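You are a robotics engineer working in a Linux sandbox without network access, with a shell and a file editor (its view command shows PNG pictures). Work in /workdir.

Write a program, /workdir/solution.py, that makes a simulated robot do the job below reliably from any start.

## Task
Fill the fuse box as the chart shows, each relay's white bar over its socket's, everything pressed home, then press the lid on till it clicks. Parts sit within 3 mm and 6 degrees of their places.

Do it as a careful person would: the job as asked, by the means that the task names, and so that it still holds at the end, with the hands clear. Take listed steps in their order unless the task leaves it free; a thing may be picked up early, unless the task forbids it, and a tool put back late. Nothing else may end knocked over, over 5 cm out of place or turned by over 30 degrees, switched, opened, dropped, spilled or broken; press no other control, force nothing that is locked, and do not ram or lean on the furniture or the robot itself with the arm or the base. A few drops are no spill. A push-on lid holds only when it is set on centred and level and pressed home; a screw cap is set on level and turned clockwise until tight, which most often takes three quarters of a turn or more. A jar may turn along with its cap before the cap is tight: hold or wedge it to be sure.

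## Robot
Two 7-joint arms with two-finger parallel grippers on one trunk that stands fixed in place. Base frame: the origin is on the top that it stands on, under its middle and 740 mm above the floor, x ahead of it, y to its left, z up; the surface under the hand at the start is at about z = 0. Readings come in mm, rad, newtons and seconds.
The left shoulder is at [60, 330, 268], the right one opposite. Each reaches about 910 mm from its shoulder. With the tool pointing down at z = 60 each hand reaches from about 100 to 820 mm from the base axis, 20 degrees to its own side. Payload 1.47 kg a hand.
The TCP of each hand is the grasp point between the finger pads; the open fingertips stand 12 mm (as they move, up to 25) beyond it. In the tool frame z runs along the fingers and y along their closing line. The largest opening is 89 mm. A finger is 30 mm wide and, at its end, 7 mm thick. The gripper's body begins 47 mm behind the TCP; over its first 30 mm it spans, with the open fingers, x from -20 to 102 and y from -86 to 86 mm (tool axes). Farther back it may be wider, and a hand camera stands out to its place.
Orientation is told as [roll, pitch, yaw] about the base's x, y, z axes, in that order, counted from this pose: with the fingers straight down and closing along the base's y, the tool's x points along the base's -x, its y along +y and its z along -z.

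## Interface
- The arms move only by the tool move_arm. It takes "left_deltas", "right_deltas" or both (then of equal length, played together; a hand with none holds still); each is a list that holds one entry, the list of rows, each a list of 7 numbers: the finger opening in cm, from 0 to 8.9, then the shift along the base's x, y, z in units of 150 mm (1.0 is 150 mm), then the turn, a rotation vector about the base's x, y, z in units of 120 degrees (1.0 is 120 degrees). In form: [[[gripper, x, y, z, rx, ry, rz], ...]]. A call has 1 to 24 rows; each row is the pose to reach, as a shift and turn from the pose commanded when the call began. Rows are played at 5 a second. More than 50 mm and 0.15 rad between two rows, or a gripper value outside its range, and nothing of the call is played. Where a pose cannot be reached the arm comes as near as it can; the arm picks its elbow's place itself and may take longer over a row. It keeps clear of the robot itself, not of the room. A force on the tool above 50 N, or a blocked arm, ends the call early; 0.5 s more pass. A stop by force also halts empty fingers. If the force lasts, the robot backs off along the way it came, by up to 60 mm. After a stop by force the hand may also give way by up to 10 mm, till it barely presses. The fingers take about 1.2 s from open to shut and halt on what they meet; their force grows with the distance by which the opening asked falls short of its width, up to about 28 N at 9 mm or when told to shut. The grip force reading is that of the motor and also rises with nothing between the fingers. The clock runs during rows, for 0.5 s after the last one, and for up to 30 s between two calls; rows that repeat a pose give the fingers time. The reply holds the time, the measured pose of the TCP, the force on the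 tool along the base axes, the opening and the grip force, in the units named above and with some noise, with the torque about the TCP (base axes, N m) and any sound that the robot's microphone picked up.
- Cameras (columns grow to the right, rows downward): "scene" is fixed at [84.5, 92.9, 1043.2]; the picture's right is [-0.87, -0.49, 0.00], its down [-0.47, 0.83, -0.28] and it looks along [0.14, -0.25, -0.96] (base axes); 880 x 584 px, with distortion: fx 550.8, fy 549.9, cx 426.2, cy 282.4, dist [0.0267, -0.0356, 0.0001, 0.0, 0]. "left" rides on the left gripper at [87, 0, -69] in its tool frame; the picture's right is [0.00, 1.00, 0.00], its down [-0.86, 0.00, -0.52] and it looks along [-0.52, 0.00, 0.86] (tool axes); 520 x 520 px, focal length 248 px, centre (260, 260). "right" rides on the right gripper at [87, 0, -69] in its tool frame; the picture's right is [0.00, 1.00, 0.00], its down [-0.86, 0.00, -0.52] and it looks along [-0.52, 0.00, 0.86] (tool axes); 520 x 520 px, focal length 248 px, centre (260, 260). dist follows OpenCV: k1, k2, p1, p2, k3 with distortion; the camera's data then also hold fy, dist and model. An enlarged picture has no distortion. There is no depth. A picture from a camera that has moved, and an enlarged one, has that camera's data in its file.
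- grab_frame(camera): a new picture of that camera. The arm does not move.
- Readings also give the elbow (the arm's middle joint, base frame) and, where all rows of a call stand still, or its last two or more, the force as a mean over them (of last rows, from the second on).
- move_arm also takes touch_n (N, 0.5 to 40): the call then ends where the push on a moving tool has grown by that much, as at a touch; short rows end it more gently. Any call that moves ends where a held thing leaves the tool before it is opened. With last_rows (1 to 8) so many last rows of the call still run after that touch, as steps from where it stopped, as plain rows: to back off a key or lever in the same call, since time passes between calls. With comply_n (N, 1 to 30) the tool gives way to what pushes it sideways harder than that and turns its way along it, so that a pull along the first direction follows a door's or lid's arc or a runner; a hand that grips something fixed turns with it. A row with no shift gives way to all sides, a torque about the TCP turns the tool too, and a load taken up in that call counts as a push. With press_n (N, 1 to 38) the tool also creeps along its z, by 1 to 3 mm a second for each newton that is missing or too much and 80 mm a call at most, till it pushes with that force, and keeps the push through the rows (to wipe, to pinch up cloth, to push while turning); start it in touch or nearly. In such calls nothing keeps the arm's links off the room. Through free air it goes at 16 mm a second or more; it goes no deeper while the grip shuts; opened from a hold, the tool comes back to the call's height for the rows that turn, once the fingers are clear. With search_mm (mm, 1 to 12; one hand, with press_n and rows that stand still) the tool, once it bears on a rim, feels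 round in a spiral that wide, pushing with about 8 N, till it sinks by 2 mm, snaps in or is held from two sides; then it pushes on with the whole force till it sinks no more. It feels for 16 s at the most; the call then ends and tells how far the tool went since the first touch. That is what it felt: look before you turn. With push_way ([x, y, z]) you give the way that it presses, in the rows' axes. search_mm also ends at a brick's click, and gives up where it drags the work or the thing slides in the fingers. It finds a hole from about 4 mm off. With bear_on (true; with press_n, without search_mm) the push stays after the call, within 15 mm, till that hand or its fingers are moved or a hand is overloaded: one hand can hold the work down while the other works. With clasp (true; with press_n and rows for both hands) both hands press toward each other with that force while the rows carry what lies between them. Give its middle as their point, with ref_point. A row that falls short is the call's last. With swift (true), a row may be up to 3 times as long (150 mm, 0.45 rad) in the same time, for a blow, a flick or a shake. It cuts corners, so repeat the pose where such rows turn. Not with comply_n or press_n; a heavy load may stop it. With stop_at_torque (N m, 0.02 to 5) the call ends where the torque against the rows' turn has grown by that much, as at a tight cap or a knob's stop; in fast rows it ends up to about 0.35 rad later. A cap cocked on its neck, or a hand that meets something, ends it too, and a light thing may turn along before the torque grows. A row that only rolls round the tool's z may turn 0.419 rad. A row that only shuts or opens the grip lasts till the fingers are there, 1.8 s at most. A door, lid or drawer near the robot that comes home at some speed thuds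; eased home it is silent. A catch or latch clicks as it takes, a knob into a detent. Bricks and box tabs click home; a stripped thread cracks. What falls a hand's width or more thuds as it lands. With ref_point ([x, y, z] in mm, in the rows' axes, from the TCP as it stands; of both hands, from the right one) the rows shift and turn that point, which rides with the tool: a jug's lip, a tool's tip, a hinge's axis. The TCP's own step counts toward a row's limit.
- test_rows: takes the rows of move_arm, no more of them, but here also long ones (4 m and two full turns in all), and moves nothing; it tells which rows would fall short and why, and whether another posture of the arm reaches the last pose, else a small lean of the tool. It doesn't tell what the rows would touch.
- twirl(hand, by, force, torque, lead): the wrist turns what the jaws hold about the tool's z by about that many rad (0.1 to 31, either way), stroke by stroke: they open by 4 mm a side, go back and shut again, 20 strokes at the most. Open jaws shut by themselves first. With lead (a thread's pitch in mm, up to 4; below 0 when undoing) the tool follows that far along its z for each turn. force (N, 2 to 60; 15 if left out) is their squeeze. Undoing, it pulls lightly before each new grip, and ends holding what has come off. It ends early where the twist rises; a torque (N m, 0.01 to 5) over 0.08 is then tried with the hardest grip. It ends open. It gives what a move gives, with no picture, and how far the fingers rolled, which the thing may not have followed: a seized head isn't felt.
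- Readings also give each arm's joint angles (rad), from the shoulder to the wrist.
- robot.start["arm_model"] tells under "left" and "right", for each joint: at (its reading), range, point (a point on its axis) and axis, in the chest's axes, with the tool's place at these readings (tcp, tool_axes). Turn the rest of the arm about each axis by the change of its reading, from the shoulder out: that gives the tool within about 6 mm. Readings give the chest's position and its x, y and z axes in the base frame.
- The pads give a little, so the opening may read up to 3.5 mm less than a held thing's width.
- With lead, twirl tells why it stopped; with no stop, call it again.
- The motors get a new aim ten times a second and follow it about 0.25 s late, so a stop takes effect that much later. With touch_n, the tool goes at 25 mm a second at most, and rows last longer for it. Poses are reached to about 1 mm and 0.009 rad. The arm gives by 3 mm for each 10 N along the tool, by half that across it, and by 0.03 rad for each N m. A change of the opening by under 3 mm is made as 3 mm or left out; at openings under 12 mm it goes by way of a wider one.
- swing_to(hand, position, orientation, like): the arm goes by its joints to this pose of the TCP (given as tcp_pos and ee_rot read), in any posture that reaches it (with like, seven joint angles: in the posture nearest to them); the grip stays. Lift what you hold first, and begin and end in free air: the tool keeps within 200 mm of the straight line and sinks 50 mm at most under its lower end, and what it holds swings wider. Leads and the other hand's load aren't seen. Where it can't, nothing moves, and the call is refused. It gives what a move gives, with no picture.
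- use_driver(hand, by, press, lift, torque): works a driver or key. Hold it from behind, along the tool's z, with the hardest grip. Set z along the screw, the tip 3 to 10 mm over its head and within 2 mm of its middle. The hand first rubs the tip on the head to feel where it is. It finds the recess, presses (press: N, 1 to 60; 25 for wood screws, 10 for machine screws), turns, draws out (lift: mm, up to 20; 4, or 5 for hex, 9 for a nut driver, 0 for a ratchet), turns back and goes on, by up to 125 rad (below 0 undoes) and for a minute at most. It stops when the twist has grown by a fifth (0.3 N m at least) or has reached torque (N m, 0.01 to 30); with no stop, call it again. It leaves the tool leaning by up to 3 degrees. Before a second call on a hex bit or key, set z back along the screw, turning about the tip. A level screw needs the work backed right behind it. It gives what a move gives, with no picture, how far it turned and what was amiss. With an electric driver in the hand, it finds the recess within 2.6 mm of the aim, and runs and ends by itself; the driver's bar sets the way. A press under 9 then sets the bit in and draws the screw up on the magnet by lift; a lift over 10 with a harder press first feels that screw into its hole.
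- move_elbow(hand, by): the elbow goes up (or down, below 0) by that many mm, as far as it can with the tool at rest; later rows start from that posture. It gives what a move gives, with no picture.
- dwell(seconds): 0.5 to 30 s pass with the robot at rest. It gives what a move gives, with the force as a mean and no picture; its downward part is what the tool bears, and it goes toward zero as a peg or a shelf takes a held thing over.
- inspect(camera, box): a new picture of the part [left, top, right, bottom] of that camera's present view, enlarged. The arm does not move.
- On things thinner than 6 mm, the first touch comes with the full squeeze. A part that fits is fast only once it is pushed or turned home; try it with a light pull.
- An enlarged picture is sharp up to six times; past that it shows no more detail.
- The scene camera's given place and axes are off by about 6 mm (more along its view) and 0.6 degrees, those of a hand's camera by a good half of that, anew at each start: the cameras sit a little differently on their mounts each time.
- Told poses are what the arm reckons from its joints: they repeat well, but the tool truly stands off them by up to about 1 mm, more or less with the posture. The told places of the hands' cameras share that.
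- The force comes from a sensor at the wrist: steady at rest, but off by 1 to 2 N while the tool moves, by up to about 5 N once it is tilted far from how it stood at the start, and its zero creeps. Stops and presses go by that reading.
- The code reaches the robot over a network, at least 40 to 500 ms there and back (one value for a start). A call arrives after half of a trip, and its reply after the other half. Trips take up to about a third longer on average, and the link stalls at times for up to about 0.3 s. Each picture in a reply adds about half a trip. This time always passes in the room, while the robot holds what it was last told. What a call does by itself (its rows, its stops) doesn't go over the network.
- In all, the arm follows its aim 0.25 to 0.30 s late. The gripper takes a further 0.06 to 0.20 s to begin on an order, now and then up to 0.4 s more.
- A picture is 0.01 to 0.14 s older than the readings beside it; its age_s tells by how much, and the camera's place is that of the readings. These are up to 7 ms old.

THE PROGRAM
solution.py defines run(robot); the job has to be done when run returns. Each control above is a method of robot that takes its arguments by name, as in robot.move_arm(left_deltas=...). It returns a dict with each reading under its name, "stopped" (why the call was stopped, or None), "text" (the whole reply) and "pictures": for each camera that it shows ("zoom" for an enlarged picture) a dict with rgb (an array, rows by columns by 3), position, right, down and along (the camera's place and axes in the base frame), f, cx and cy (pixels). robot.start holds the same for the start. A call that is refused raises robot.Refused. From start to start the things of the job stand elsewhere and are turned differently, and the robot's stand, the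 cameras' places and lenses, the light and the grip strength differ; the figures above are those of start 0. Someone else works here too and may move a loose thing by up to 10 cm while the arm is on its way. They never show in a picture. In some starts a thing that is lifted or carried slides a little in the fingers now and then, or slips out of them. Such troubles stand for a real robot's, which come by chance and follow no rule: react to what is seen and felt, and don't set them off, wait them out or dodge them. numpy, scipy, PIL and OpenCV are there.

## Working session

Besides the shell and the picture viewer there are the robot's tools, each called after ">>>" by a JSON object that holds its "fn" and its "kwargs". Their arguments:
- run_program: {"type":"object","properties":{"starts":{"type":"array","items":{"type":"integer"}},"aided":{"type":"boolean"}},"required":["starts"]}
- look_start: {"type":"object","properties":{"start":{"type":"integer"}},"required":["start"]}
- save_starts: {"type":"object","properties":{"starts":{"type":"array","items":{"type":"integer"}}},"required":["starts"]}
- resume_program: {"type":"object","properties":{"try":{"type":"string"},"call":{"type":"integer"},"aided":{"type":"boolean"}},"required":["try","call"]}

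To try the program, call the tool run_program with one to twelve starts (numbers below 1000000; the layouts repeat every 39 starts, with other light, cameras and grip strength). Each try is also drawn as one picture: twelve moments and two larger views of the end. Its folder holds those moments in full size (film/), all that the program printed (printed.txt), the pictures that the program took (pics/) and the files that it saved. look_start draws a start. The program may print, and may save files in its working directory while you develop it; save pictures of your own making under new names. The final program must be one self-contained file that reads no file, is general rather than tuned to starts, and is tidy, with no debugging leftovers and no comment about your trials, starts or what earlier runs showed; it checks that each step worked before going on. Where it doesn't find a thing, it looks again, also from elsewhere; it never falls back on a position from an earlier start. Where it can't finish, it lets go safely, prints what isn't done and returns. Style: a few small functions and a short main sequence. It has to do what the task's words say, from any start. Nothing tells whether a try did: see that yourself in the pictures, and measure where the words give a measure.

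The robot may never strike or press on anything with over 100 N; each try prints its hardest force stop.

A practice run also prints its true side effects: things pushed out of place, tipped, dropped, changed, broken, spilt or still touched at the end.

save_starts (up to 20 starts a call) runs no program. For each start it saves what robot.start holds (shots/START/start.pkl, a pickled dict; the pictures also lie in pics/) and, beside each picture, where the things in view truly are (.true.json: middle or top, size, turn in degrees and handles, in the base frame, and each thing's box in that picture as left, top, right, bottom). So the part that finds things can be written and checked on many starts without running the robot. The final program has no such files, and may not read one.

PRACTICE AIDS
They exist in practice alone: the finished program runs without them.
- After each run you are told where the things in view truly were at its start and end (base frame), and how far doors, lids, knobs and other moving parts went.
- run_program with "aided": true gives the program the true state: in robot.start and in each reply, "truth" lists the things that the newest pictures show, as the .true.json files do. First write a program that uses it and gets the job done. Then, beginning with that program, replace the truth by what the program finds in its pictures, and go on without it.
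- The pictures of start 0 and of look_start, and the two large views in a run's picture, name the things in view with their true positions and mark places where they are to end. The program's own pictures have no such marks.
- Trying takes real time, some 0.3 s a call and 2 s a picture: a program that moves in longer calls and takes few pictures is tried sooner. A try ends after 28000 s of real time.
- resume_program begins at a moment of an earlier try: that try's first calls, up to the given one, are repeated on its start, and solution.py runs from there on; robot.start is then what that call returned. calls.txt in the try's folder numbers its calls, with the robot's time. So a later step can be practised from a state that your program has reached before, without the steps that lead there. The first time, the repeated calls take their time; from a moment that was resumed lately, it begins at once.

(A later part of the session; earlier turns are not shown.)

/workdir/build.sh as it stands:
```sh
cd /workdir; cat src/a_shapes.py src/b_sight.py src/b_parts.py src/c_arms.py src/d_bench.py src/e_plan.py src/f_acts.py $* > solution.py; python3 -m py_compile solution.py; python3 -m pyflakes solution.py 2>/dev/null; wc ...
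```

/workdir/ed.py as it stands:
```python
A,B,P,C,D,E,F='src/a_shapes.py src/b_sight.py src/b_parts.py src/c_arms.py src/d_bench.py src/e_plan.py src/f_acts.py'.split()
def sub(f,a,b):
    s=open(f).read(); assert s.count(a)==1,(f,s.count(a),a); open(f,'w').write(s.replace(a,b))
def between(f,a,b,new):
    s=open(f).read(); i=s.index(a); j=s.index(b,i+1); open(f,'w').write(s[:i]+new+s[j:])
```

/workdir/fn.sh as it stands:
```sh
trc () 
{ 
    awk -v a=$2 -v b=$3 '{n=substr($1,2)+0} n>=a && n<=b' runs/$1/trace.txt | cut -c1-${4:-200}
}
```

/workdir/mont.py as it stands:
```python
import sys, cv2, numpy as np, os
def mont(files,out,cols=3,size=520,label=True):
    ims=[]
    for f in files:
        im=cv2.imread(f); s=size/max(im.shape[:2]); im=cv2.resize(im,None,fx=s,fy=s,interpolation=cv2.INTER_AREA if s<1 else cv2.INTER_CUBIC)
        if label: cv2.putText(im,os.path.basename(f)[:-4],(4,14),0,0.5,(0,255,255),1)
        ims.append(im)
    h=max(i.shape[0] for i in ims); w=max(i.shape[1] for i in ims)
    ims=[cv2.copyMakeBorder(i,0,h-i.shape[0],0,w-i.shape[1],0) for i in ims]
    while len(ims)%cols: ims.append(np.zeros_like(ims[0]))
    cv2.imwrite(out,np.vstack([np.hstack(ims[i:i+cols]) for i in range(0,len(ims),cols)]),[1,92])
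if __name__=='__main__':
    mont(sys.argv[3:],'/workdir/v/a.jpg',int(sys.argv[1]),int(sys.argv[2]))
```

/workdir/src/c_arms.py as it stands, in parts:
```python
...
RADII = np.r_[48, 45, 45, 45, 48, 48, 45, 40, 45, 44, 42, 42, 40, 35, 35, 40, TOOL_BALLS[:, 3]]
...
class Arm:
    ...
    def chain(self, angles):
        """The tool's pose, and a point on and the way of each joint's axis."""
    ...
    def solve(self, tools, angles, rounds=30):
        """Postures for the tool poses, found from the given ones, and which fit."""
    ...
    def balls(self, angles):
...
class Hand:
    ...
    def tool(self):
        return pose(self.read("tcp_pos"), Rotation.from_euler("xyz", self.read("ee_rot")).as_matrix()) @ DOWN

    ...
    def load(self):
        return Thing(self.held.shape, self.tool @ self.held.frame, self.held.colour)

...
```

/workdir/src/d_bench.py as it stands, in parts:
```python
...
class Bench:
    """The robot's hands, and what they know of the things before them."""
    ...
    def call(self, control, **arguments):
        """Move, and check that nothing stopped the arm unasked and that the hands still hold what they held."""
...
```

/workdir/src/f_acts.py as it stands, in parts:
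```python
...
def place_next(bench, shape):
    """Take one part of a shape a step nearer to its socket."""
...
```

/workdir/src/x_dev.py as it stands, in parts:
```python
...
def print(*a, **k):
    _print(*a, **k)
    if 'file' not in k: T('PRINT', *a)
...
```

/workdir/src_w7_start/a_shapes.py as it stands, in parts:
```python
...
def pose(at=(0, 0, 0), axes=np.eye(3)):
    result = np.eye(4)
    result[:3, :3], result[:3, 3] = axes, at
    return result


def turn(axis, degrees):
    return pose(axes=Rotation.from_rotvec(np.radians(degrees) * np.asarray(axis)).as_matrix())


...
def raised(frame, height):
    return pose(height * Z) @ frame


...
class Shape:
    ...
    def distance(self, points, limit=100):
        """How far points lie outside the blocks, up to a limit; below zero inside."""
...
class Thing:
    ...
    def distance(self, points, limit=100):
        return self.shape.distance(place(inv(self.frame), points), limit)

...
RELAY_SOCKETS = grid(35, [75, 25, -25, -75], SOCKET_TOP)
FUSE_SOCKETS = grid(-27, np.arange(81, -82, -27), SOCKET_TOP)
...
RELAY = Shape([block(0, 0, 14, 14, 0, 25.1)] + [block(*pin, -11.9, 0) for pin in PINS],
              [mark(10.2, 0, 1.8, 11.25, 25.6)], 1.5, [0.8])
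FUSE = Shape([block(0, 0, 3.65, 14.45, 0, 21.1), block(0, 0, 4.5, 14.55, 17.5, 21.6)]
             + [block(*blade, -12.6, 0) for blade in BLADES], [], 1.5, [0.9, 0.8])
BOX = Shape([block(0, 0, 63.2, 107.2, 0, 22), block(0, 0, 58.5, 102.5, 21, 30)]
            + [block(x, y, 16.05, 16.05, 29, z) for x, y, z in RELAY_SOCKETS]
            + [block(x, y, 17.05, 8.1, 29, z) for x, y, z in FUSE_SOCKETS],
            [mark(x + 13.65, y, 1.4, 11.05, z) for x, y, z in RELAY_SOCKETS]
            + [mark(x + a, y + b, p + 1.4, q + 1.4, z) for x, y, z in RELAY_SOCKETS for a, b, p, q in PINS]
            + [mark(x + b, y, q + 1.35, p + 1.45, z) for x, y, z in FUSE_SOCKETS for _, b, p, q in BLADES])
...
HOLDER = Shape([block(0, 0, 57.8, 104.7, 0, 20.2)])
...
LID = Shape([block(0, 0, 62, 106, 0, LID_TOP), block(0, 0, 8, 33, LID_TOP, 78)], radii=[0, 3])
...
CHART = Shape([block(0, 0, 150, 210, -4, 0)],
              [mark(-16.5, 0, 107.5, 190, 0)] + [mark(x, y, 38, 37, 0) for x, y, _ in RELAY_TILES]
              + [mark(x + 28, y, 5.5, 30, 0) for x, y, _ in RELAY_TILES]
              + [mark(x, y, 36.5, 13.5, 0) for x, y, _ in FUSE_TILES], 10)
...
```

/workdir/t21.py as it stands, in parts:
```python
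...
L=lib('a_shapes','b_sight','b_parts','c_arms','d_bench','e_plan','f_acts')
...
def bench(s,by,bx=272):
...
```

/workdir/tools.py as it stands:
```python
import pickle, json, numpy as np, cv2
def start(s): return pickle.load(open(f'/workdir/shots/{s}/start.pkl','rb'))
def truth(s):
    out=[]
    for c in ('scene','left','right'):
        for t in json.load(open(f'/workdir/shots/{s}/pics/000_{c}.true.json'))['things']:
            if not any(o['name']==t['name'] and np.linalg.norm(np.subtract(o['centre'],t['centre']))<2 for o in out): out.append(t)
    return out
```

View /workdir/runs/035_start105/film.png

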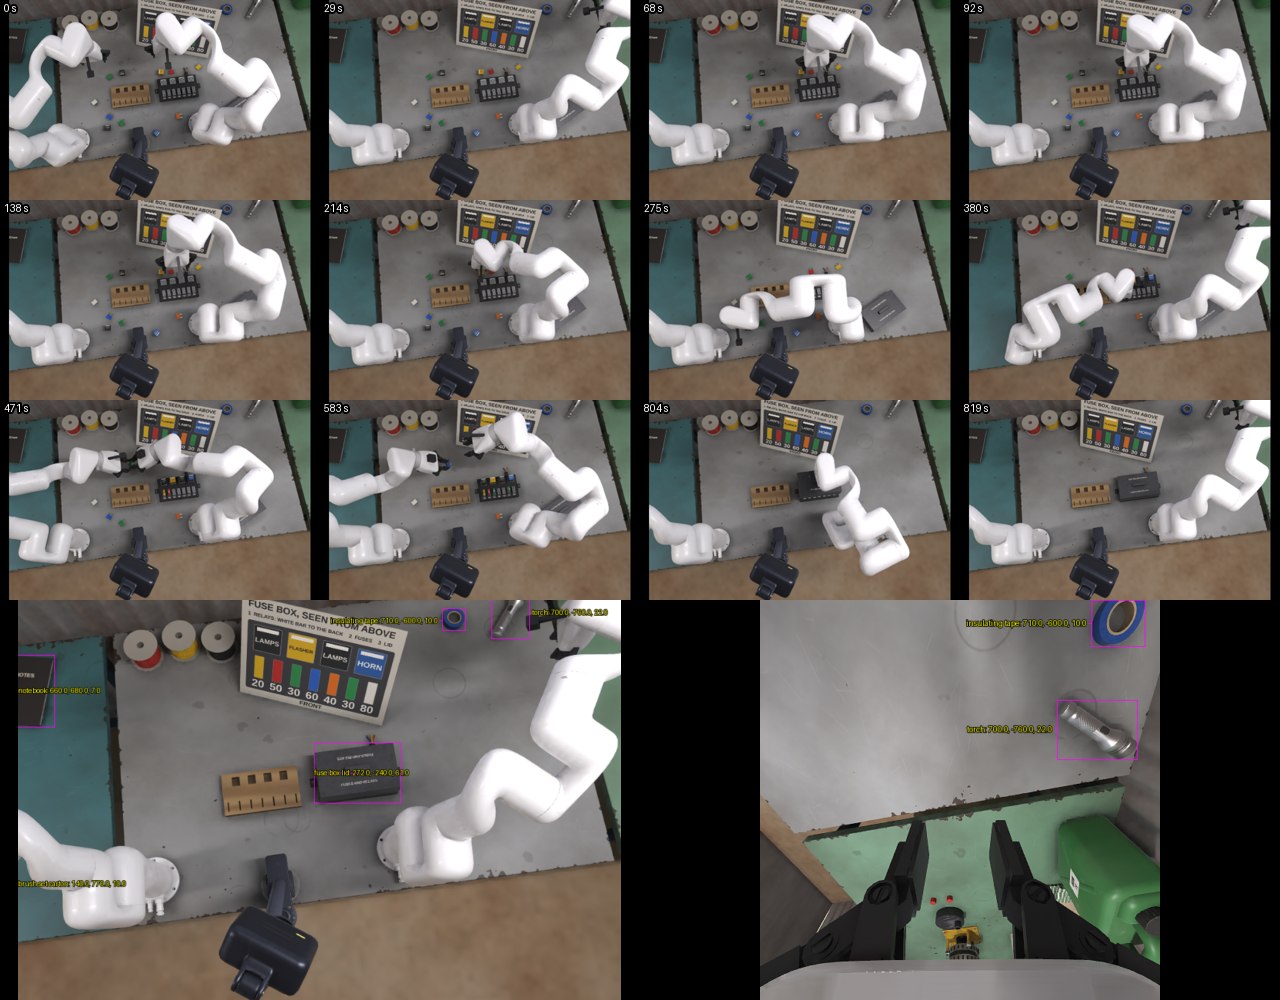

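```bash
cd /workdir && . ./fn.sh; cat > t33.py <<'EOF'
import glob,pickle,sys
for r in sys.argv[1:]:
    last=None
    for f in sorted(glob.glob(f'runs/{r}/k*.pkl')):
        k=pickle.load(open(f,'rb')); c=[(t['centre'],t['yaw']) for t in k['truth'] if 'chart' in t['name']]
        if c: print(r,f[-8:-4],c)
EOF
python3 t33.py 035_start105 035_start100; trc 035_start105 300 348 190; ls runs/035_start105/ | grep -v "^[ok][0-9]"; ls runs/035_start105/pics | tail -50 | tr '\n' ' '
```

```text
035_start105 0044 [([586.0, -271.0, 133.0], -109.0)]
035_start105 0050 [([586.0, -271.0, 133.0], -109.0)]
035_start105 0051 [([586.0, -271.0, 133.0], -109.0)]
035_start105 0052 [([586.0, -271.0, 133.0], -109.0)]
035_start105 0053 [([586.0, -271.0, 133.0], -109.0)]
035_start105 0075 [([586.0, -271.0, 133.0], -109.0)]
035_start105 0094 [([586.0, -271.0, 133.0], -109.0)]
035_start105 0113 [([586.0, -271.0, 133.0], -109.0)]
035_start105 0132 [([586.0, -271.0, 133.0], -109.0)]
035_start105 0152 [([586.0, -271.0, 133.0], -109.0)]
035_start105 0163 [([586.0, -271.0, 133.0], -109.0)]
035_start105 0184 [([586.0, -271.0, 133.0], -109.0)]
035_start105 0193 [([586.0, -271.0, 133.0], -109.0)]
035_start105 0218 [([586.0, -271.0, 133.0], -109.0)]
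035_start105 0229 [([586.0, -271.0, 133.0], -109.0)]
035_start105 0249 [([586.0, -271.0, 133.0], -109.0)]
035_start105 0260 [([586.0, -271.0, 133.0], -109.0)]
035_start105 0281 [([586.0, -271.0, 133.0], -109.0)]
035_start105 0291 [([586.0, -271.0, 133.0], -109.0)]
035_start105 0312 [([586.0, -271.0, 133.0], -109.0)]
035_start105 0321 [([586.0, -271.0, 133.0], -109.0)]
035_start105 0360 [([580.0, -179.0, 133.0], -112.0)]
035_start105 0371 [([580.0, -179.0, 133.0], -112.0)]
035_start105 0405 [([580.0, -179.0, 133.0], -112.0)]
035_start100 0041 [([560.0, -313.0, 133.0], -97.0)]
035_start100 0058 [([560.0, -313.0, 133.0], -97.0)]
035_start100 0079 [([560.0, -313.0, 133.0], -97.0)]
035_start100 0099 [([560.0, -313.0, 133.0], -97.0)]
035_start100 0108 [([560.0, -313.0, 133.0], -97.0)]
035_start100 0142 [([560.0, -313.0, 133.0], -97.0)]
035_start100 0164 [([560.0, -313.0, 133.0], -97.0)]
035_start100 0173 [([560.0, -313.0, 133.0], -97.0)]
035_start100 0198 [([560.0, -313.0, 133.0], -97.0)]
035_start100 0208 [([560.0, -313.0, 133.0], -97.0)]
035_start100 0233 [([560.0, -313.0, 133.0], -97.0)]
035_start100 0243 [([560.0, -313.0, 133.0], -97.0)]
035_start100 0268 [([560.0, -313.0, 133.0], -97.0)]
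035_start100 0278 [([560.0, -313.0, 133.0], -97.0)]
035_start100 0301 [([572.0, -323.0, 133.0], -93.0)]
035_start100 0311 [([572.0, -323.0, 133.0], -93.0)]
035_start100 0331 [([572.0, -323.0, 133.0], -93.0)]
035_start100 0342 [([572.0, -323.0, 133.0], -93.0)]
035_start100 0364 [([572.0, -323.0, 133.0], -93.0)]
035_start100 0375 [([572.0, -323.0, 133.0], -93.0)]
035_start100 0390 [([572.0, -323.0, 133.0], -93.0)]
035_start100 0397 [([572.0, -323.0, 133.0], -93.0)]
[302 611s]   recognise the white fuse [255.8 225.8   4.2] [34.9 87.  -0. ] merit 123 0.84 1.2s vs white blade fuse [-0.2  0.3 -0.1] tilt 87
[302 611s] plan the white fuse pass right [240.5 215.2  26.5] [34.9 -3.  -0. ]  open 42 w 29.1 cost 2.1 0.1s
[305 613s]  move right {'touch_n': 6} [239.8 215.5  26.1] F [0.  0.4 0.4] open 41.2  []
[306 617s]  grip right 28.8 24.0 [0.2 0.3 0.5]
[307 617s]  move right {'touch_n': 10} [239.6 214.3  46.6] F [0.2 0.4 0.4] open 28.8  []
[308 621s]   meeting [379.3 -21.4 191.2] [ 90.  -44.9   0. ] [89.6 44.9 -0.6] 0.2s
[312 630s]   in hand right [-7.4 -0.1 21.9] change [-0.1  0.6 -1.1 -0.1  0.8 -0.4] 0.70 vs white blade fuse [ 0.2 -0.4  1.1] tilt 45
[314 632s]  move left {'touch_n': 8} [378.4  24.7 205.4] F [0.8 1.3 2.6] open 42.4  []
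[315 635s]  grip left 29.3 23.5 [1.5 1.8 2.3]
[321 647s]   in hand left [-0.6  0.8 35.7] change [-0.6  0.2  0.5 -0.6 -0.2 -0.4] 0.70 vs white blade fuse [-0.4 -0.8  0.5] tilt 1
[322 647s]   box corr [ 0.1 -1.4  0.1] [0.3 0.  0. ]
[324 650s]  move left {'press_n': 12, 'comply_n': 1.5} [ 245.5 -322.4   86. ] F [-0.6  1.1 10.5] open 29.3  []
[325 652s]  move left {'press_n': 23, 'comply_n': 1.5} [ 245.3 -322.2   80.8] F [-1.   1.2 21.6] open 29.3  ['heard: snap']
[328 658s] plan the orange fuse drag left [ 116.8 -217.7   34.6] [-150.    0.   18.] [ 0. 80.] open 0 w 0.0 cost 13.3 2.3s
[333 668s]   recognise the orange fuse [ 117.1 -220.1    4.2] [89. 87. -0.] merit 134 0.84 1.5s vs orange blade fuse [-1.  -1.2 -0.1] tilt 87
[333 668s] plan the orange fuse drag left [ 116.3 -218.7   34.6] [-150.    0.   18.] [ 0. 80.] open 0 w 0.0 cost 12.1 0.5s
[336 672s]  move left {'touch_n': 6} [ 116.4 -219.2   39.7] F [-0.1  0.2  0.8] open 0.0  []
[337 674s]  move left {'touch_n': 3} [ 116.1 -219.3   33.8] F [ 0.1 -0.1  1.2] open 0.0 the force on the tool changed by as much []
[338 676s]  move left {'press_n': 5, 'comply_n': 1.5} [ 116.1 -219.1   33.7] F [-0.6  0.1  5.8] open 0.0  []
[339 679s]  move left {'press_n': 5, 'touch_n': 15} [ 116.3 -184.9   33.4] F [ 0.  -1.5  5.1] open 0.0  []
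[340 684s]  move left {'press_n': 5, 'touch_n': 15} [ 115.9 -149.7   33.7] F [ 0.  -1.2  3.7] open 0.0  []
[341 690s]  move left {'press_n': 5, 'touch_n': 15} [ 116.3 -140.8   33.3] F [ 0.2 -1.7  5.5] open 0.0  []
[343 693s]   recognise the orange fuse [ 117.3 -140.5    4.2] [88.6 87.   0. ] merit 128 0.83 1.4s vs orange blade fuse [ 0.1 -0.5 -0.1] tilt 87
[344 696s] plan the orange fuse pass right [ 116.8 -159.1   26.5] [-91.4   3.   -0. ]  open 42 w 29.1 cost 9.0 0.1s
[348 709s]   recognise the orange fuse [ 117.3 -139.7    4.2] [89.1 87.  -0. ] merit 128 0.85 1.5s vs orange blade fuse [ 0.2  0.2 -0.1] tilt 87
[348 709s] plan the orange fuse pass right [ 117.  -158.4   26.5] [-90.9   3.    0. ]  open 42 w 29.1 cost 5.8 0.1s
calls.txt
film
film.png
pics
printed.txt
solution.py
trace.txt
290_zoom.json 290_zoom.png 302_zoom.json 302_zoom.png 303_zoom.json 303_zoom.png 314_zoom.json 314_zoom.png 324_zoom.json 324_zoom.png 335_zoom.json 335_zoom.png 336_zoom.json 336_zoom.png 346_zoom.json 346_zoom.png 357_zoom.json 357_zoom.png 366_zoom.json 366_zoom.png 367_zoom.json 367_zoom.png 379_zoom.json 379_zoom.png 390_zoom.json 390_zoom.png 395_zoom.json 395_zoom.png 410_zoom.json 410_zoom.png 421_zoom.json 421_zoom.png 422_zoom.json 422_zoom.png 432_right.json 432_right.png 434_zoom.json 434_zoom.png 437_right.json 437_right.png 444_right.json 444_right.png 446_zoom.json 446_zoom.png 449_right.json 449_right.png 457_right.json 457_right.png 464_scene.json 464_scene.png 
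```

```bash
cd /workdir && . ./fn.sh; cat src/x_res.py; sed -n 325,362p runs/035_start105/calls.txt | tr '\n' ';'; echo; trc 035_start100 276 302 190;  sed -n 278,301p runs/035_start100/calls.txt | tr '\n' ';'
```

```text
def resumed(robot, s):
    np.set_printoptions(precision=1,suppress=True,linewidth=170)
    import sys; sys.path.insert(0,'/workdir'); import tools
    st=dict(tools.start(s%39)); st.update({k:v for k,v in robot.start.items() if k!='pictures'})
    class R:
        start=st; Refused=robot.Refused
        def __getattr__(s,n): return getattr(robot,n)
    return Bench(R())
def show(h,tag):
    r=h.bench.reading; print(tag,h.tool[:3,3],np.degrees(h.read('ee_rot')),'F',h.read('wrist_force'),'T',h.read('wrist_torque')*10,'snap' in r['text'],(r['stopped'] or '')[-70:-45])
325 654.1 s move_arm;326 655.6 s move_arm;327 657.0 s move_arm;328 658.0 s move_arm;329 662.3 s swing_to;330 665.8 s swing_to;331 667.2 s swing_to;332 668.4 s move_arm;333 668.5 s inspect;334 671.9 s move_arm;335 672.0 s test_rows;336 674.2 s move_arm;337 676.4 s move_arm;338 678.6 s move_arm;339 684.0 s move_arm;340 689.6 s move_arm;341 691.4 s move_arm;342 693.0 s move_arm;343 693.1 s inspect;344 696.1 s move_arm;345 702.3 s swing_to;346 707.7 s swing_to;347 708.9 s move_arm;348 709.0 s inspect;349 712.1 s move_arm;350 712.1 s test_rows;351 714.5 s move_arm;352 715.9 s move_arm;353 717.3 s move_arm;354 719.1 s move_arm;355 721.2 s swing_to;356 722.7 s swing_to;357 724.1 s swing_to;358 729.2 s swing_to;359 730.4 s move_arm;360 730.4 s inspect;361 732.1 s move_arm;362 733.8 s move_arm;
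[278 580s]   in hand right [-1.8  0.4 34.2] change [-1.9  0.2  0.6  0.  -0.5  0.2] 0.76 vs white blade fuse [-0.5  0.2  0.8] tilt 1
[279 580s]   box corr [ 0.  -0.2  0.1] [0. 0. 0.]
[281 583s]  move right {'press_n': 12, 'comply_n': 1.5} [ 245.3 -322.4   85.4] F [-2.5 -1.5 11.5] open 29.3  []
[282 585s]  move right {'press_n': 23, 'comply_n': 1.5} [ 245.5 -322.5   80.4] F [-1.7 -0.8 21.6] open 29.3  ['heard: snap']
[285 592s] plan the orange fuse pass left [152.  -71.6  26.5] [144.6  -3.   -0. ]  open 42 w 29.1 cost 3.7 0.3s
[290 603s]   recognise the orange fuse [137.4 -62.    4.2] [144.3  87.    0. ] merit 131 0.84 1.2s vs orange blade fuse [ 0.3  0.5 -0.1] tilt 87
[290 603s] plan the orange fuse pass left [152.5 -72.8  26.5] [144.3  -3.    0. ]  open 42 w 29.1 cost 2.2 0.1s
[293 606s]  move left {'touch_n': 6} [152.1 -73.6  26.3] F [ 0.3 -0.3  0. ] open 40.9  []
[294 611s]  grip left 28.7 27.7 [ 0.3 -0.2  0.3]
[295 611s]  move left {'touch_n': 10} [152.7 -73.2  46.7] F [ 0.5 -0.2 -0.5] open 28.7  []
[296 614s]   meeting [380.6  21.3 191.4] [-90.  -44.8  -0. ] [-90.3  44.8  -0.3] 0.2s
[301 624s]   in hand left [-6.2 -0.4 21.2] change [ 0.9  0.2 -1.9 -0.3 -0.1 -0.2] 0.79 vs orange blade fuse [-0.1  1.9  1.1] tilt 45
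278 579.7 s inspect;279 580.8 s inspect;280 582.8 s move_arm;281 585.1 s move_arm;282 587.5 s move_arm;283 589.1 s move_arm;284 590.5 s move_arm;285 591.7 s move_arm;286 593.3 s swing_to;287 597.6 s swing_to;288 601.8 s swing_to;289 603.1 s move_arm;290 603.4 s inspect;291 606.2 s move_arm;292 606.5 s test_rows;293 609.0 s move_arm;294 610.6 s move_arm;295 612.2 s move_arm;296 614.1 s move_arm;297 616.6 s swing_to;298 618.9 s swing_to;299 622.2 s swing_to;300 623.6 s move_arm;301 623.8 s inspect;
```

```bash
cd /workdir && cat > src/x_probe3.py <<'EOF'

def run(robot):
    import sys, glob; sys.path.insert(0,'/workdir'); import tools
    np.set_printoptions(precision=2,suppress=True,linewidth=190)
    r0=robot.grab_frame(camera='scene'); tr=r0['truth']
    ch=[t for t in tr if 'chart' in t['name']]; s=100 if robot.start['right_tcp_pos'][1]<-300 and robot.start['right_tcp_pos'][0]<300 else 105
    st=dict(tools.start(s%39)); st.update({k:v for k,v in robot.start.items() if k!='pictures'})
    class R:
        start=st; Refused=robot.Refused
        def __getattr__(s,n): return getattr(robot,n)
    b=Bench(R()); _B.b=b
    ks=[_pickle.load(open(f,'rb')) for f in sorted(glob.glob(f'/workdir/runs/035_start{s}/k*.pkl'))]
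    for h in b.hands:
        k=[k for k in ks if np.sign(k['tools'][0][1,3]-k['tools'][1][1,3])==h.side and 'held' in k and k['own']][0]; h.mount,h.grey=k['mount'],k['grey']
    k=[k for k in ks if 'box' in k][0]; b.box,b.holder=Thing(BOX,k['box']),Thing(HOLDER,k['holder'])
    T0=tools.truth(s%39)
    t=[t for t in T0 if 'lid' in t['name']][0]; b.lid=Thing(LID,pose([*t['centre'][:2],0])@turn(Z,t['yaw']-90))
    t=[t for t in T0 if 'chart' in t['name']][0]; c={100:(538.8,-312.6,133.1),105:(558.7,-264.7,135)}[s]; b.chart=Thing(CHART,pose(c)@turn(Z,t['yaw']+90)@turn(Y,-62))
    b.seated=[Thing(RELAY,b.box.frame@pose(p)) for p in RELAY_SOCKETS]
    b.empty=[Thing(FUSE,b.box.frame@pose(FUSE_SOCKETS[4])@turn(Z,90),'orange')]
    c,yaw={100:((137.4,-62,4.2),144.3),105:((117.1,-220,4.2),89)}[s]
    b.loose=[Thing(FUSE,pose(c)@turn(Z,yaw)@turn(Y,87)@pose(-FUSE.centre),'orange')]
    log=[]; call=Bench.call
    def spy(self,control,**a):
        q0=[h.angles for h in self.hands]; call(self,control,**a); q1=[h.angles for h in self.hands]
        if max(np.abs(x-y).max() for x,y in zip(q0,q1))>0.15:
            t=[(t['centre'],t['yaw']) for t in robot.grab_frame(camera='scene')['truth'] if 'chart' in t['name']]
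            k=int(np.abs(q0[1]-q1[1]).max()>0.1); h=self.hands[k]; way=np.linspace(q0[k],q1[k],40)
            gaps=self.chart.distance(h.arm.balls(way))-RADII
            print(control,h.name,h.tool[:3,3].round(),t,'gap',gaps.min().round(),np.unravel_index(gaps.argmin(),gaps.shape)); log.append((control,k,q0[k],q1[k],t))
            _pickle.dump((log,self.chart.frame),open('log.pkl','wb'))
    Bench.call=spy
    while b.empty: place_next(b,FUSE)
EOF
sh build.sh src/x_dev.py src/x_probe3.py
```

```text
1803 solution.py
```

>>> {"fn": "resume_program", "kwargs": {"try": "035_start105", "call": 328, "aided": true}}

```text
start 105: the program crashed; ended at 662 s after 1 calls; force stops 0; side effects: none; picture: runs/036_start105/film.png
truly, at the start (base frame, mm): yellow blade fuse middle [385.0, -372.0, 4.0], turned -149.0 degrees; red blade fuse middle [380.0, -218.0, 4.0], turned -176.0 degrees; green blade fuse middle [389.0, 134.0, 4.0], turned -60.0 degrees; blue blade fuse middle [168.0, 150.0, 4.0], turned 144.0 degrees; orange blade fuse middle [118.0, -225.0, 4.0], turned 89.0 degrees; green blade fuse middle [118.0, 94.0, 4.0], turned -59.0 degrees; white blade fuse middle [251.0, 222.0, 4.0], turned 35.0 degrees; lamp relay middle [102.0, 162.0, 19.0], turned -96.0 degrees; flasher relay middle [372.0, -161.0, 19.0], turned -10.0 degrees; lamp relay middle [398.0, 54.0, 19.0], turned 87.0 degrees; horn relay middle [41.0, -91.0, 19.0], turned 132.0 degrees; fuse box lid middle [96.0, -555.0, 39.0], turned 117.0 degrees; fuse chart middle [586.0, -271.0, 133.0], turned -109.0 degrees
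truly, at the end (base frame, mm): yellow blade fuse middle [245.0, -159.0, 50.0], turned 90.0 degrees; red blade fuse middle [245.0, -186.0, 50.0], turned -90.0 degrees; green blade fuse middle [245.0, -213.0, 50.0], turned -90.0 degrees; blue blade fuse middle [245.0, -240.0, 50.0], turned 90.0 degrees; orange blade fuse middle [118.0, -225.0, 4.0], turned 89.0 degrees; green blade fuse middle [245.0, -294.0, 50.0], turned 90.0 degrees; white blade fuse middle [245.0, -321.0, 50.0], turned 90.0 degrees; lamp relay middle [307.0, -265.0, 53.0], turned -90.0 degrees; flasher relay middle [307.0, -215.0, 53.0], turned -90.0 degrees; lamp relay middle [307.0, -165.0, 53.0], turned -90.0 degrees; fuse box lid middle [96.0, -555.0, 39.0], turned 117.0 degrees; fuse chart middle [586.0, -271.0, 133.0], turned -109.0 degrees; torch middle [700.0, -760.0, 22.0], turned -40.0 degrees; insulating tape middle [710.0, -600.0, 10.0], turned -90.0 degrees
Traceback (most recent call last):
  File "solution.py", line 1787, in run
    t=[t for t in T0 if 'lid' in t['name']][0]; b.lid=Thing(LID,pose([*t['centre'][:2],0])@turn(Z,t['yaw']-90))
      ~~~~~~~~~~~~~~~~~~~~~~~~~~~~~~~~~~~~~^^^
IndexError: list index out of range
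```

```bash
cd /workdir && python3 - <<'EOF'
from ed import *
f='src/x_probe3.py'
sub(f,"    T0=tools.truth(s%39)\n","    T0=[t for k in ks for t in k['truth']]\n")
sub(f,"s=100 if robot.start['right_tcp_pos'][1]<-300 and robot.start['right_tcp_pos'][0]<300 else 105","s=100 if robot.start['clock']<630 else 105")
EOF
sh build.sh src/x_dev.py src/x_probe3.py
```

```text
1803 solution.py
```

>>> {"fn": "resume_program", "kwargs": {"try": "035_start105", "call": 328, "aided": true}}

```text
start 105: the program ran to its end; ended at 754 s after 68 calls; force stops 0; side effects: none; picture: runs/037_start105/film.png
truly, at the start (base frame, mm): yellow blade fuse middle [385.0, -372.0, 4.0], turned -149.0 degrees; red blade fuse middle [380.0, -218.0, 4.0], turned -176.0 degrees; green blade fuse middle [389.0, 134.0, 4.0], turned -60.0 degrees; blue blade fuse middle [168.0, 150.0, 4.0], turned 144.0 degrees; orange blade fuse middle [118.0, -225.0, 4.0], turned 89.0 degrees; green blade fuse middle [118.0, 94.0, 4.0], turned -59.0 degrees; white blade fuse middle [251.0, 222.0, 4.0], turned 35.0 degrees; lamp relay middle [102.0, 162.0, 19.0], turned -96.0 degrees; flasher relay middle [372.0, -161.0, 19.0], turned -10.0 degrees; lamp relay middle [398.0, 54.0, 19.0], turned 87.0 degrees; horn relay middle [41.0, -91.0, 19.0], turned 132.0 degrees; fuse box lid middle [96.0, -555.0, 39.0], turned 117.0 degrees; fuse chart middle [586.0, -271.0, 133.0], turned -109.0 degrees
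truly, at the end (base frame, mm): yellow blade fuse middle [245.0, -159.0, 50.0], turned 90.0 degrees; red blade fuse middle [245.0, -186.0, 50.0], turned -90.0 degrees; green blade fuse middle [245.0, -213.0, 50.0], turned -90.0 degrees; blue blade fuse middle [245.0, -240.0, 50.0], turned 90.0 degrees; orange blade fuse middle [245.0, -267.0, 50.0], turned 90.0 degrees; green blade fuse middle [245.0, -294.0, 50.0], turned 90.0 degrees; white blade fuse middle [245.0, -321.0, 50.0], turned 90.0 degrees; lamp relay middle [307.0, -265.0, 53.0], turned -90.0 degrees; flasher relay middle [307.0, -215.0, 53.0], turned -90.0 degrees; lamp relay middle [307.0, -165.0, 53.0], turned -90.0 degrees; horn relay middle [307.0, -315.0, 53.0], turned -90.0 degrees; fuse box lid middle [96.0, -555.0, 39.0], turned 117.0 degrees; fuse chart middle [586.0, -271.0, 133.0], turned -109.0 degrees; notebook middle [660.0, 680.0, 7.0], turned -102.0 degrees; brush set carton middle [140.0, 770.0, 10.0], turned 7.0 degrees
swing_to left [ 234. -290.  341.] [([586.0, -271.0, 133.0], -109.0)] gap 52.0 (np.int64(0), np.int64(0))
swing_to left [ 106. -201.  361.] [] gap 52.0 (np.int64(0), np.int64(0))
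swing_to left [ 106. -201.  160.] [] gap 52.0 (np.int64(0), np.int64(0))
move_arm left [ 106. -201.   96.] [] gap 52.0 (np.int64(0), np.int64(0))
move_arm left [ 126. -124.   92.] [] gap 52.0 (np.int64(0), np.int64(0))
move_arm left [ 126. -126.  161.] [] gap 52.0 (np.int64(0), np.int64(0))
swing_to left [ 137. -167.  160.] [] gap 52.0 (np.int64(0), np.int64(0))
move_arm left [ 138. -165.   91.] [] gap 52.0 (np.int64(0), np.int64(0))
move_arm left [ 138. -167.  160.] [] gap 52.0 (np.int64(0), np.int64(0))
swing_to left [380.  22. 192.] [([586.0, -271.0, 133.0], -109.0)] gap 52.0 (np.int64(0), np.int64(0))
swing_to right [ 437. -713.  480.] [([586.0, -271.0, 133.0], -109.0)] gap 52.0 (np.int64(0), np.int64(0))
swing_to right [ 381. -110.  290.] [([586.0, -271.0, 133.0], -109.0)] gap 47.0 (np.int64(23), np.int64(28))
move_arm right [381. -71. 251.] [([586.0, -271.0, 133.0], -109.0)] gap 52.0 (np.int64(0), np.int64(0))
move_arm right [379. -45. 221.] [([586.0, -271.0, 133.0], -109.0)] gap 52.0 (np.int64(0), np.int64(0))
move_arm left [380. 106. 276.] [([586.0, -271.0, 133.0], -109.0)] gap 52.0 (np.int64(0), np.int64(0))
swing_to left [437. 713. 332.] [([586.0, -271.0, 133.0], -109.0)] gap 52.0 (np.int64(0), np.int64(0))
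swing_to right [ 479. -134.  216.] [([586.0, -271.0, 133.0], -109.0)] gap 52.0 (np.int64(0), np.int64(0))
swing_to right [ 245. -266.  160.] [([586.0, -271.0, 133.0], -109.0)] gap 52.0 (np.int64(0), np.int64(0))
move_arm right [ 243. -270.  121.] [([586.0, -271.0, 133.0], -109.0)] gap 52.0 (np.int64(0), np.int64(0))
```

```bash
cd /workdir && cat > solution.py <<'EOF'
def run(robot):
    for h in ('left','right'): print(h, robot.start[h+'_tcp_pos'], robot.start[h+'_joint angles'])
    for c in ('scene','left','right'):
        print(c,[(t['centre'],t['yaw']) for t in robot.grab_frame(camera=c)['truth'] if 'chart' in t['name']])
EOF
```

```text
(no output)
```

>>> {"fn": "resume_program", "kwargs": {"try": "035_start105", "call": 346, "aided": true}}

```text
start 105: the program ran to its end; ended at 711 s after 3 calls; force stops 0; side effects: none; picture: runs/038_start105/film.png
truly, at the start (base frame, mm): yellow blade fuse middle [385.0, -372.0, 4.0], turned -149.0 degrees; red blade fuse middle [380.0, -218.0, 4.0], turned -176.0 degrees; green blade fuse middle [389.0, 134.0, 4.0], turned -60.0 degrees; blue blade fuse middle [168.0, 150.0, 4.0], turned 144.0 degrees; orange blade fuse middle [118.0, -225.0, 4.0], turned 89.0 degrees; green blade fuse middle [118.0, 94.0, 4.0], turned -59.0 degrees; white blade fuse middle [251.0, 222.0, 4.0], turned 35.0 degrees; lamp relay middle [102.0, 162.0, 19.0], turned -96.0 degrees; flasher relay middle [372.0, -161.0, 19.0], turned -10.0 degrees; lamp relay middle [398.0, 54.0, 19.0], turned 87.0 degrees; horn relay middle [41.0, -91.0, 19.0], turned 132.0 degrees; fuse box lid middle [96.0, -555.0, 39.0], turned 117.0 degrees; fuse chart middle [586.0, -271.0, 133.0], turned -109.0 degrees
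truly, at the end (base frame, mm): yellow blade fuse middle [245.0, -159.0, 50.0], turned 90.0 degrees; red blade fuse middle [245.0, -186.0, 50.0], turned -90.0 degrees; green blade fuse middle [245.0, -213.0, 50.0], turned -90.0 degrees; blue blade fuse middle [245.0, -240.0, 50.0], turned 90.0 degrees; orange blade fuse middle [117.0, -145.0, 4.0], turned 89.0 degrees; green blade fuse middle [245.0, -294.0, 50.0], turned 90.0 degrees; white blade fuse middle [245.0, -321.0, 50.0], turned 90.0 degrees; lamp relay middle [307.0, -265.0, 53.0], turned -90.0 degrees; flasher relay middle [307.0, -215.0, 53.0], turned -90.0 degrees; lamp relay middle [307.0, -165.0, 53.0], turned -90.0 degrees; horn relay middle [307.0, -315.0, 53.0], turned -90.0 degrees; fuse box lid middle [96.0, -555.0, 39.0], turned 117.0 degrees; notebook middle [660.0, 680.0, 7.0], turned -102.0 degrees; brush set carton middle [140.0, 770.0, 10.0], turned 7.0 degrees
left [437.1, 713.1, 332.1] [1.485, -0.335, -2.08, 1.503, -0.3, 1.457, -1.965]
right [116.8, -162.9, 159.9] [2.51, -0.824, -0.77, 2.74, 2.508, -1.103, -2.464]
scene []
left []
right []
```

```bash
cd /workdir && ls runs/038_start105/film runs/038_start105/pics; python3 mont.py 2 640 runs/038_start105/film/00*.png runs/036_start105/film/00*.png
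```

```text
runs/038_start105/film:
00_661s.png
01_661s.png
02_697s.png
03_697s.png
04_697s.png
05_697s.png
06_711s.png
07_711s.png
08_711s.png
09_711s.png
10_711s.png
11_711s.png

runs/038_start105/pics:
395_scene.json
395_scene.png
396_left.json
396_left.png
397_right.json
397_right.png
```

View /workdir/v/a.jpg

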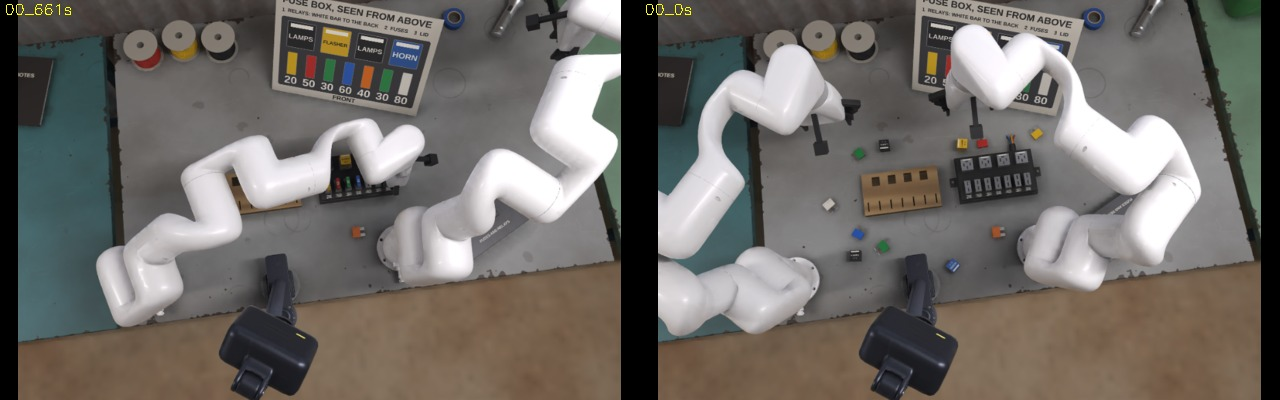

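```bash
cd /workdir && python3 mont.py 2 640 runs/038_start105/film/02*.png runs/038_start105/film/11*.png; cat > t34.py <<'EOF'
from t21 import *
b=bench(9,-240); b.chart=L.Thing(L.CHART,L.pose((558.7,-264.7,135))@L.turn(L.Z,-19)@L.turn(L.Y,-62))
h=b.hands[1]; q1=np.array([2.51, -0.824, -0.77, 2.74, 2.508, -1.103, -2.464]); way=np.linspace(L.REST,q1,21)
gaps=b.chart.distance(h.arm.balls(way),999)-L.RADII
print(np.c_[h.arm.chain(way)[0][:,:3,3],gaps.min(1),gaps.argmin(1)].round())
EOF
python3 t34.py
```

```text
[[ 438. -713.  332.  198.   24.]
 [ 513. -645.  319.  145.   24.]
 [ 573. -569.  315.   83.   29.]
 [ 618. -490.  318.   48.   29.]
 [ 649. -412.  325.   54.   27.]
 [ 666. -338.  334.   55.   27.]
 [ 673. -270.  343.   57.   29.]
 [ 670. -209.  348.   58.   29.]
 [ 659. -154.  348.   64.   29.]
 [ 639. -106.  342.   68.   23.]
 [ 610.  -64.  330.   86.   28.]
 [ 574.  -28.  313.  106.   26.]
 [ 529.   -0.  291.  137.   26.]
 [ 478.   18.  267.  172.   26.]
 [ 421.   26.  242.  209.   26.]
 [ 360.   22.  218.  246.   26.]
 [ 300.    6.  197.  282.   26.]
 [ 242.  -22.  179.  299.    8.]
 [ 190.  -61.  167.  295.    8.]
 [ 148. -109.  160.  293.    8.]
 [ 117. -163.  160.  292.    8.]]
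```

View /workdir/v/a.jpg

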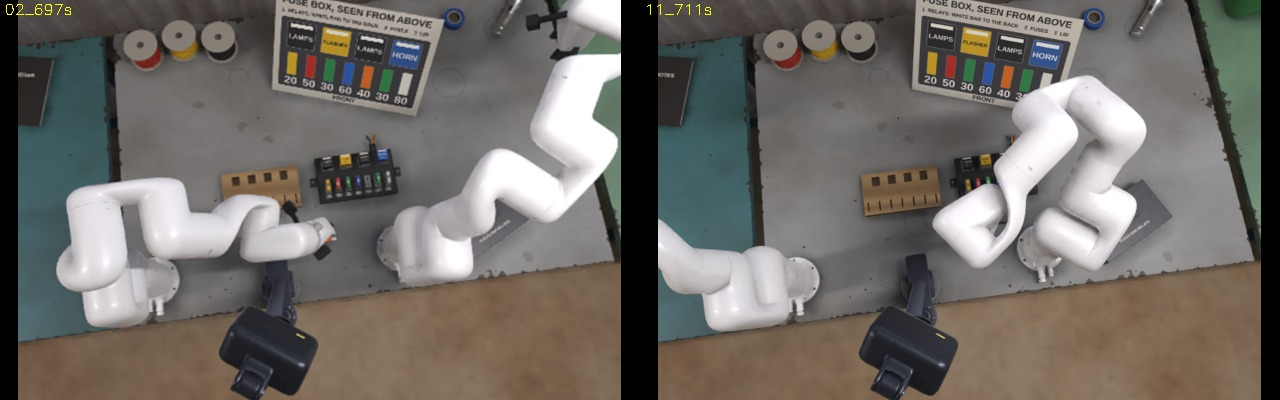

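>>> {"fn": "resume_program", "kwargs": {"try": "035_start105", "call": 357, "aided": true}}

```text
start 105: the program ran to its end; ended at 727 s after 3 calls; force stops 0; side effects: fb fuse4 is still touched; picture: runs/039_start105/film.png
truly, at the start (base frame, mm): yellow blade fuse middle [385.0, -372.0, 4.0], turned -149.0 degrees; red blade fuse middle [380.0, -218.0, 4.0], turned -176.0 degrees; green blade fuse middle [389.0, 134.0, 4.0], turned -60.0 degrees; blue blade fuse middle [168.0, 150.0, 4.0], turned 144.0 degrees; orange blade fuse middle [118.0, -225.0, 4.0], turned 89.0 degrees; green blade fuse middle [118.0, 94.0, 4.0], turned -59.0 degrees; white blade fuse middle [251.0, 222.0, 4.0], turned 35.0 degrees; lamp relay middle [102.0, 162.0, 19.0], turned -96.0 degrees; flasher relay middle [372.0, -161.0, 19.0], turned -10.0 degrees; lamp relay middle [398.0, 54.0, 19.0], turned 87.0 degrees; horn relay middle [41.0, -91.0, 19.0], turned 132.0 degrees; fuse box lid middle [96.0, -555.0, 39.0], turned 117.0 degrees; fuse chart middle [586.0, -271.0, 133.0], turned -109.0 degrees
truly, at the end (base frame, mm): yellow blade fuse middle [245.0, -159.0, 50.0], turned 90.0 degrees; red blade fuse middle [245.0, -186.0, 50.0], turned -90.0 degrees; green blade fuse middle [245.0, -213.0, 50.0], turned -90.0 degrees; blue blade fuse middle [245.0, -240.0, 50.0], turned 90.0 degrees; orange blade fuse middle [380.0, 3.0, 184.0], turned 90.0 degrees; green blade fuse middle [245.0, -294.0, 50.0], turned 90.0 degrees; white blade fuse middle [245.0, -321.0, 50.0], turned 90.0 degrees; lamp relay middle [307.0, -265.0, 53.0], turned -90.0 degrees; flasher relay middle [307.0, -215.0, 53.0], turned -90.0 degrees; lamp relay middle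 [307.0, -165.0, 53.0], turned -90.0 degrees; horn relay middle [307.0, -315.0, 53.0], turned -90.0 degrees; fuse box lid middle [96.0, -555.0, 39.0], turned 117.0 degrees; fuse chart middle [576.0, -182.0, 133.0], turned -113.0 degrees; black wire spool middle [715.0, 90.0, 35.0], turned 90.0 degrees; notebook middle [660.0, 680.0, 7.0], turned -102.0 degrees; brush set carton middle [140.0, 770.0, 10.0], turned 7.0 degrees
left [437.2, 713.0, 332.1] [1.484, -0.335, -2.08, 1.503, -0.3, 1.457, -1.965]
right [380.2, -21.4, 192.4] [1.676, -0.489, -1.07, 2.615, 0.625, 0.38, -1.553]
scene [([576.0, -182.0, 133.0], -113.0)]
left [([576.0, -182.0, 133.0], -113.0)]
right [([576.0, -182.0, 133.0], -113.0)]
```

>>> {"fn": "resume_program", "kwargs": {"try": "035_start105", "call": 355, "aided": true}}

```text
start 105: the program ran to its end; ended at 724 s after 3 calls; force stops 0; side effects: fb fuse4 is still touched; picture: runs/040_start105/film.png
truly, at the start (base frame, mm): yellow blade fuse middle [385.0, -372.0, 4.0], turned -149.0 degrees; red blade fuse middle [380.0, -218.0, 4.0], turned -176.0 degrees; green blade fuse middle [389.0, 134.0, 4.0], turned -60.0 degrees; blue blade fuse middle [168.0, 150.0, 4.0], turned 144.0 degrees; orange blade fuse middle [118.0, -225.0, 4.0], turned 89.0 degrees; green blade fuse middle [118.0, 94.0, 4.0], turned -59.0 degrees; white blade fuse middle [251.0, 222.0, 4.0], turned 35.0 degrees; lamp relay middle [102.0, 162.0, 19.0], turned -96.0 degrees; flasher relay middle [372.0, -161.0, 19.0], turned -10.0 degrees; lamp relay middle [398.0, 54.0, 19.0], turned 87.0 degrees; horn relay middle [41.0, -91.0, 19.0], turned 132.0 degrees; fuse box lid middle [96.0, -555.0, 39.0], turned 117.0 degrees; fuse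 chart middle [586.0, -271.0, 133.0], turned -109.0 degrees
truly, at the end (base frame, mm): orange blade fuse middle [317.0, 39.0, 193.0], turned 72.0 degrees; green blade fuse middle [245.0, -294.0, 50.0], turned 90.0 degrees; white blade fuse middle [245.0, -321.0, 50.0], turned 90.0 degrees; lamp relay middle [307.0, -265.0, 53.0], turned -90.0 degrees; flasher relay middle [307.0, -215.0, 53.0], turned -90.0 degrees; fuse box lid middle [96.0, -555.0, 39.0], turned 117.0 degrees; fuse chart middle [576.0, -182.0, 133.0], turned -113.0 degrees; notebook middle [660.0, 680.0, 7.0], turned -102.0 degrees; brush set carton middle [140.0, 770.0, 10.0], turned 7.0 degrees; black wire spool middle [715.0, 90.0, 35.0], turned 90.0 degrees
left [437.2, 713.1, 332.1] [1.484, -0.335, -2.08, 1.503, -0.3, 1.457, -1.965]
right [310.3, 15.8, 200.5] [2.171, -0.726, -0.977, 2.67, 1.543, -0.435, -2.032]
scene [([576.0, -182.0, 133.0], -113.0)]
left [([576.0, -182.0, 133.0], -113.0)]
right [([576.0, -182.0, 133.0], -113.0)]
```

```bash
cd /workdir && cat > t34.py <<'EOF'
from t21 import *
b=bench(9,-240); b.chart=L.Thing(L.CHART,L.pose((558.7,-264.7,135))@L.turn(L.Z,-19)@L.turn(L.Y,-62))
h=b.hands[1]; q1=np.array([2.51, -0.824, -0.77, 2.74, 2.508, -1.103, -2.464]); q2=np.array([2.171, -0.726, -0.977, 2.67, 1.543, -0.435, -2.032])
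t=h.arm.chain(q1[None])[0][0]; low=h.arm.solve(L.raised(t,-134)[None],q1[None])[0][0]; print(low)
for a,c in ((q1,low),(q1,q2)):
  way=np.linspace(a,c,5)
  gaps=b.chart.distance(h.arm.balls(way),999)-L.RADII
  print(np.c_[h.arm.chain(way)[0][:,:3,3],h.arm.chain(way)[1][:,3],gaps.min(1),gaps.argmin(1)].round())
EOF
python3 t34.py; ls runs/040_start105/film;  python3 mont.py 2 640 runs/040_start105/film/02*.png runs/040_start105/film/11*.png runs/035_start105/o0348* runs/035_start105/o0343*
```

```text
[ 2.77 -0.39 -1.21  2.91  2.26 -0.49 -2.29]
[[ 117. -163.  160.  235. -412.  495.  292.    8.]
 [ 113. -155.  122.  223. -386.  511.  315.    8.]
 [ 111. -153.   86.  207. -361.  525.  339.    8.]
 [ 113. -156.   54.  189. -339.  537.  339.   26.]
 [ 117. -163.   26.  167. -319.  546.  326.   26.]]
[[ 117. -163.  160.  235. -412.  495.  292.    8.]
 [ 165. -102.  155.  225. -422.  498.  294.    8.]
 [ 217.  -50.  163.  215. -432.  501.  299.    8.]
 [ 267.  -11.  180.  205. -440.  504.  298.   26.]
 [ 311.   16.  201.  194. -448.  507.  276.   26.]]
00_706s.png
01_706s.png
02_706s.png
03_724s.png
04_724s.png
05_724s.png
06_724s.png
07_724s.png
08_724s.png
09_724s.png
10_724s.png
11_724s.png
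```

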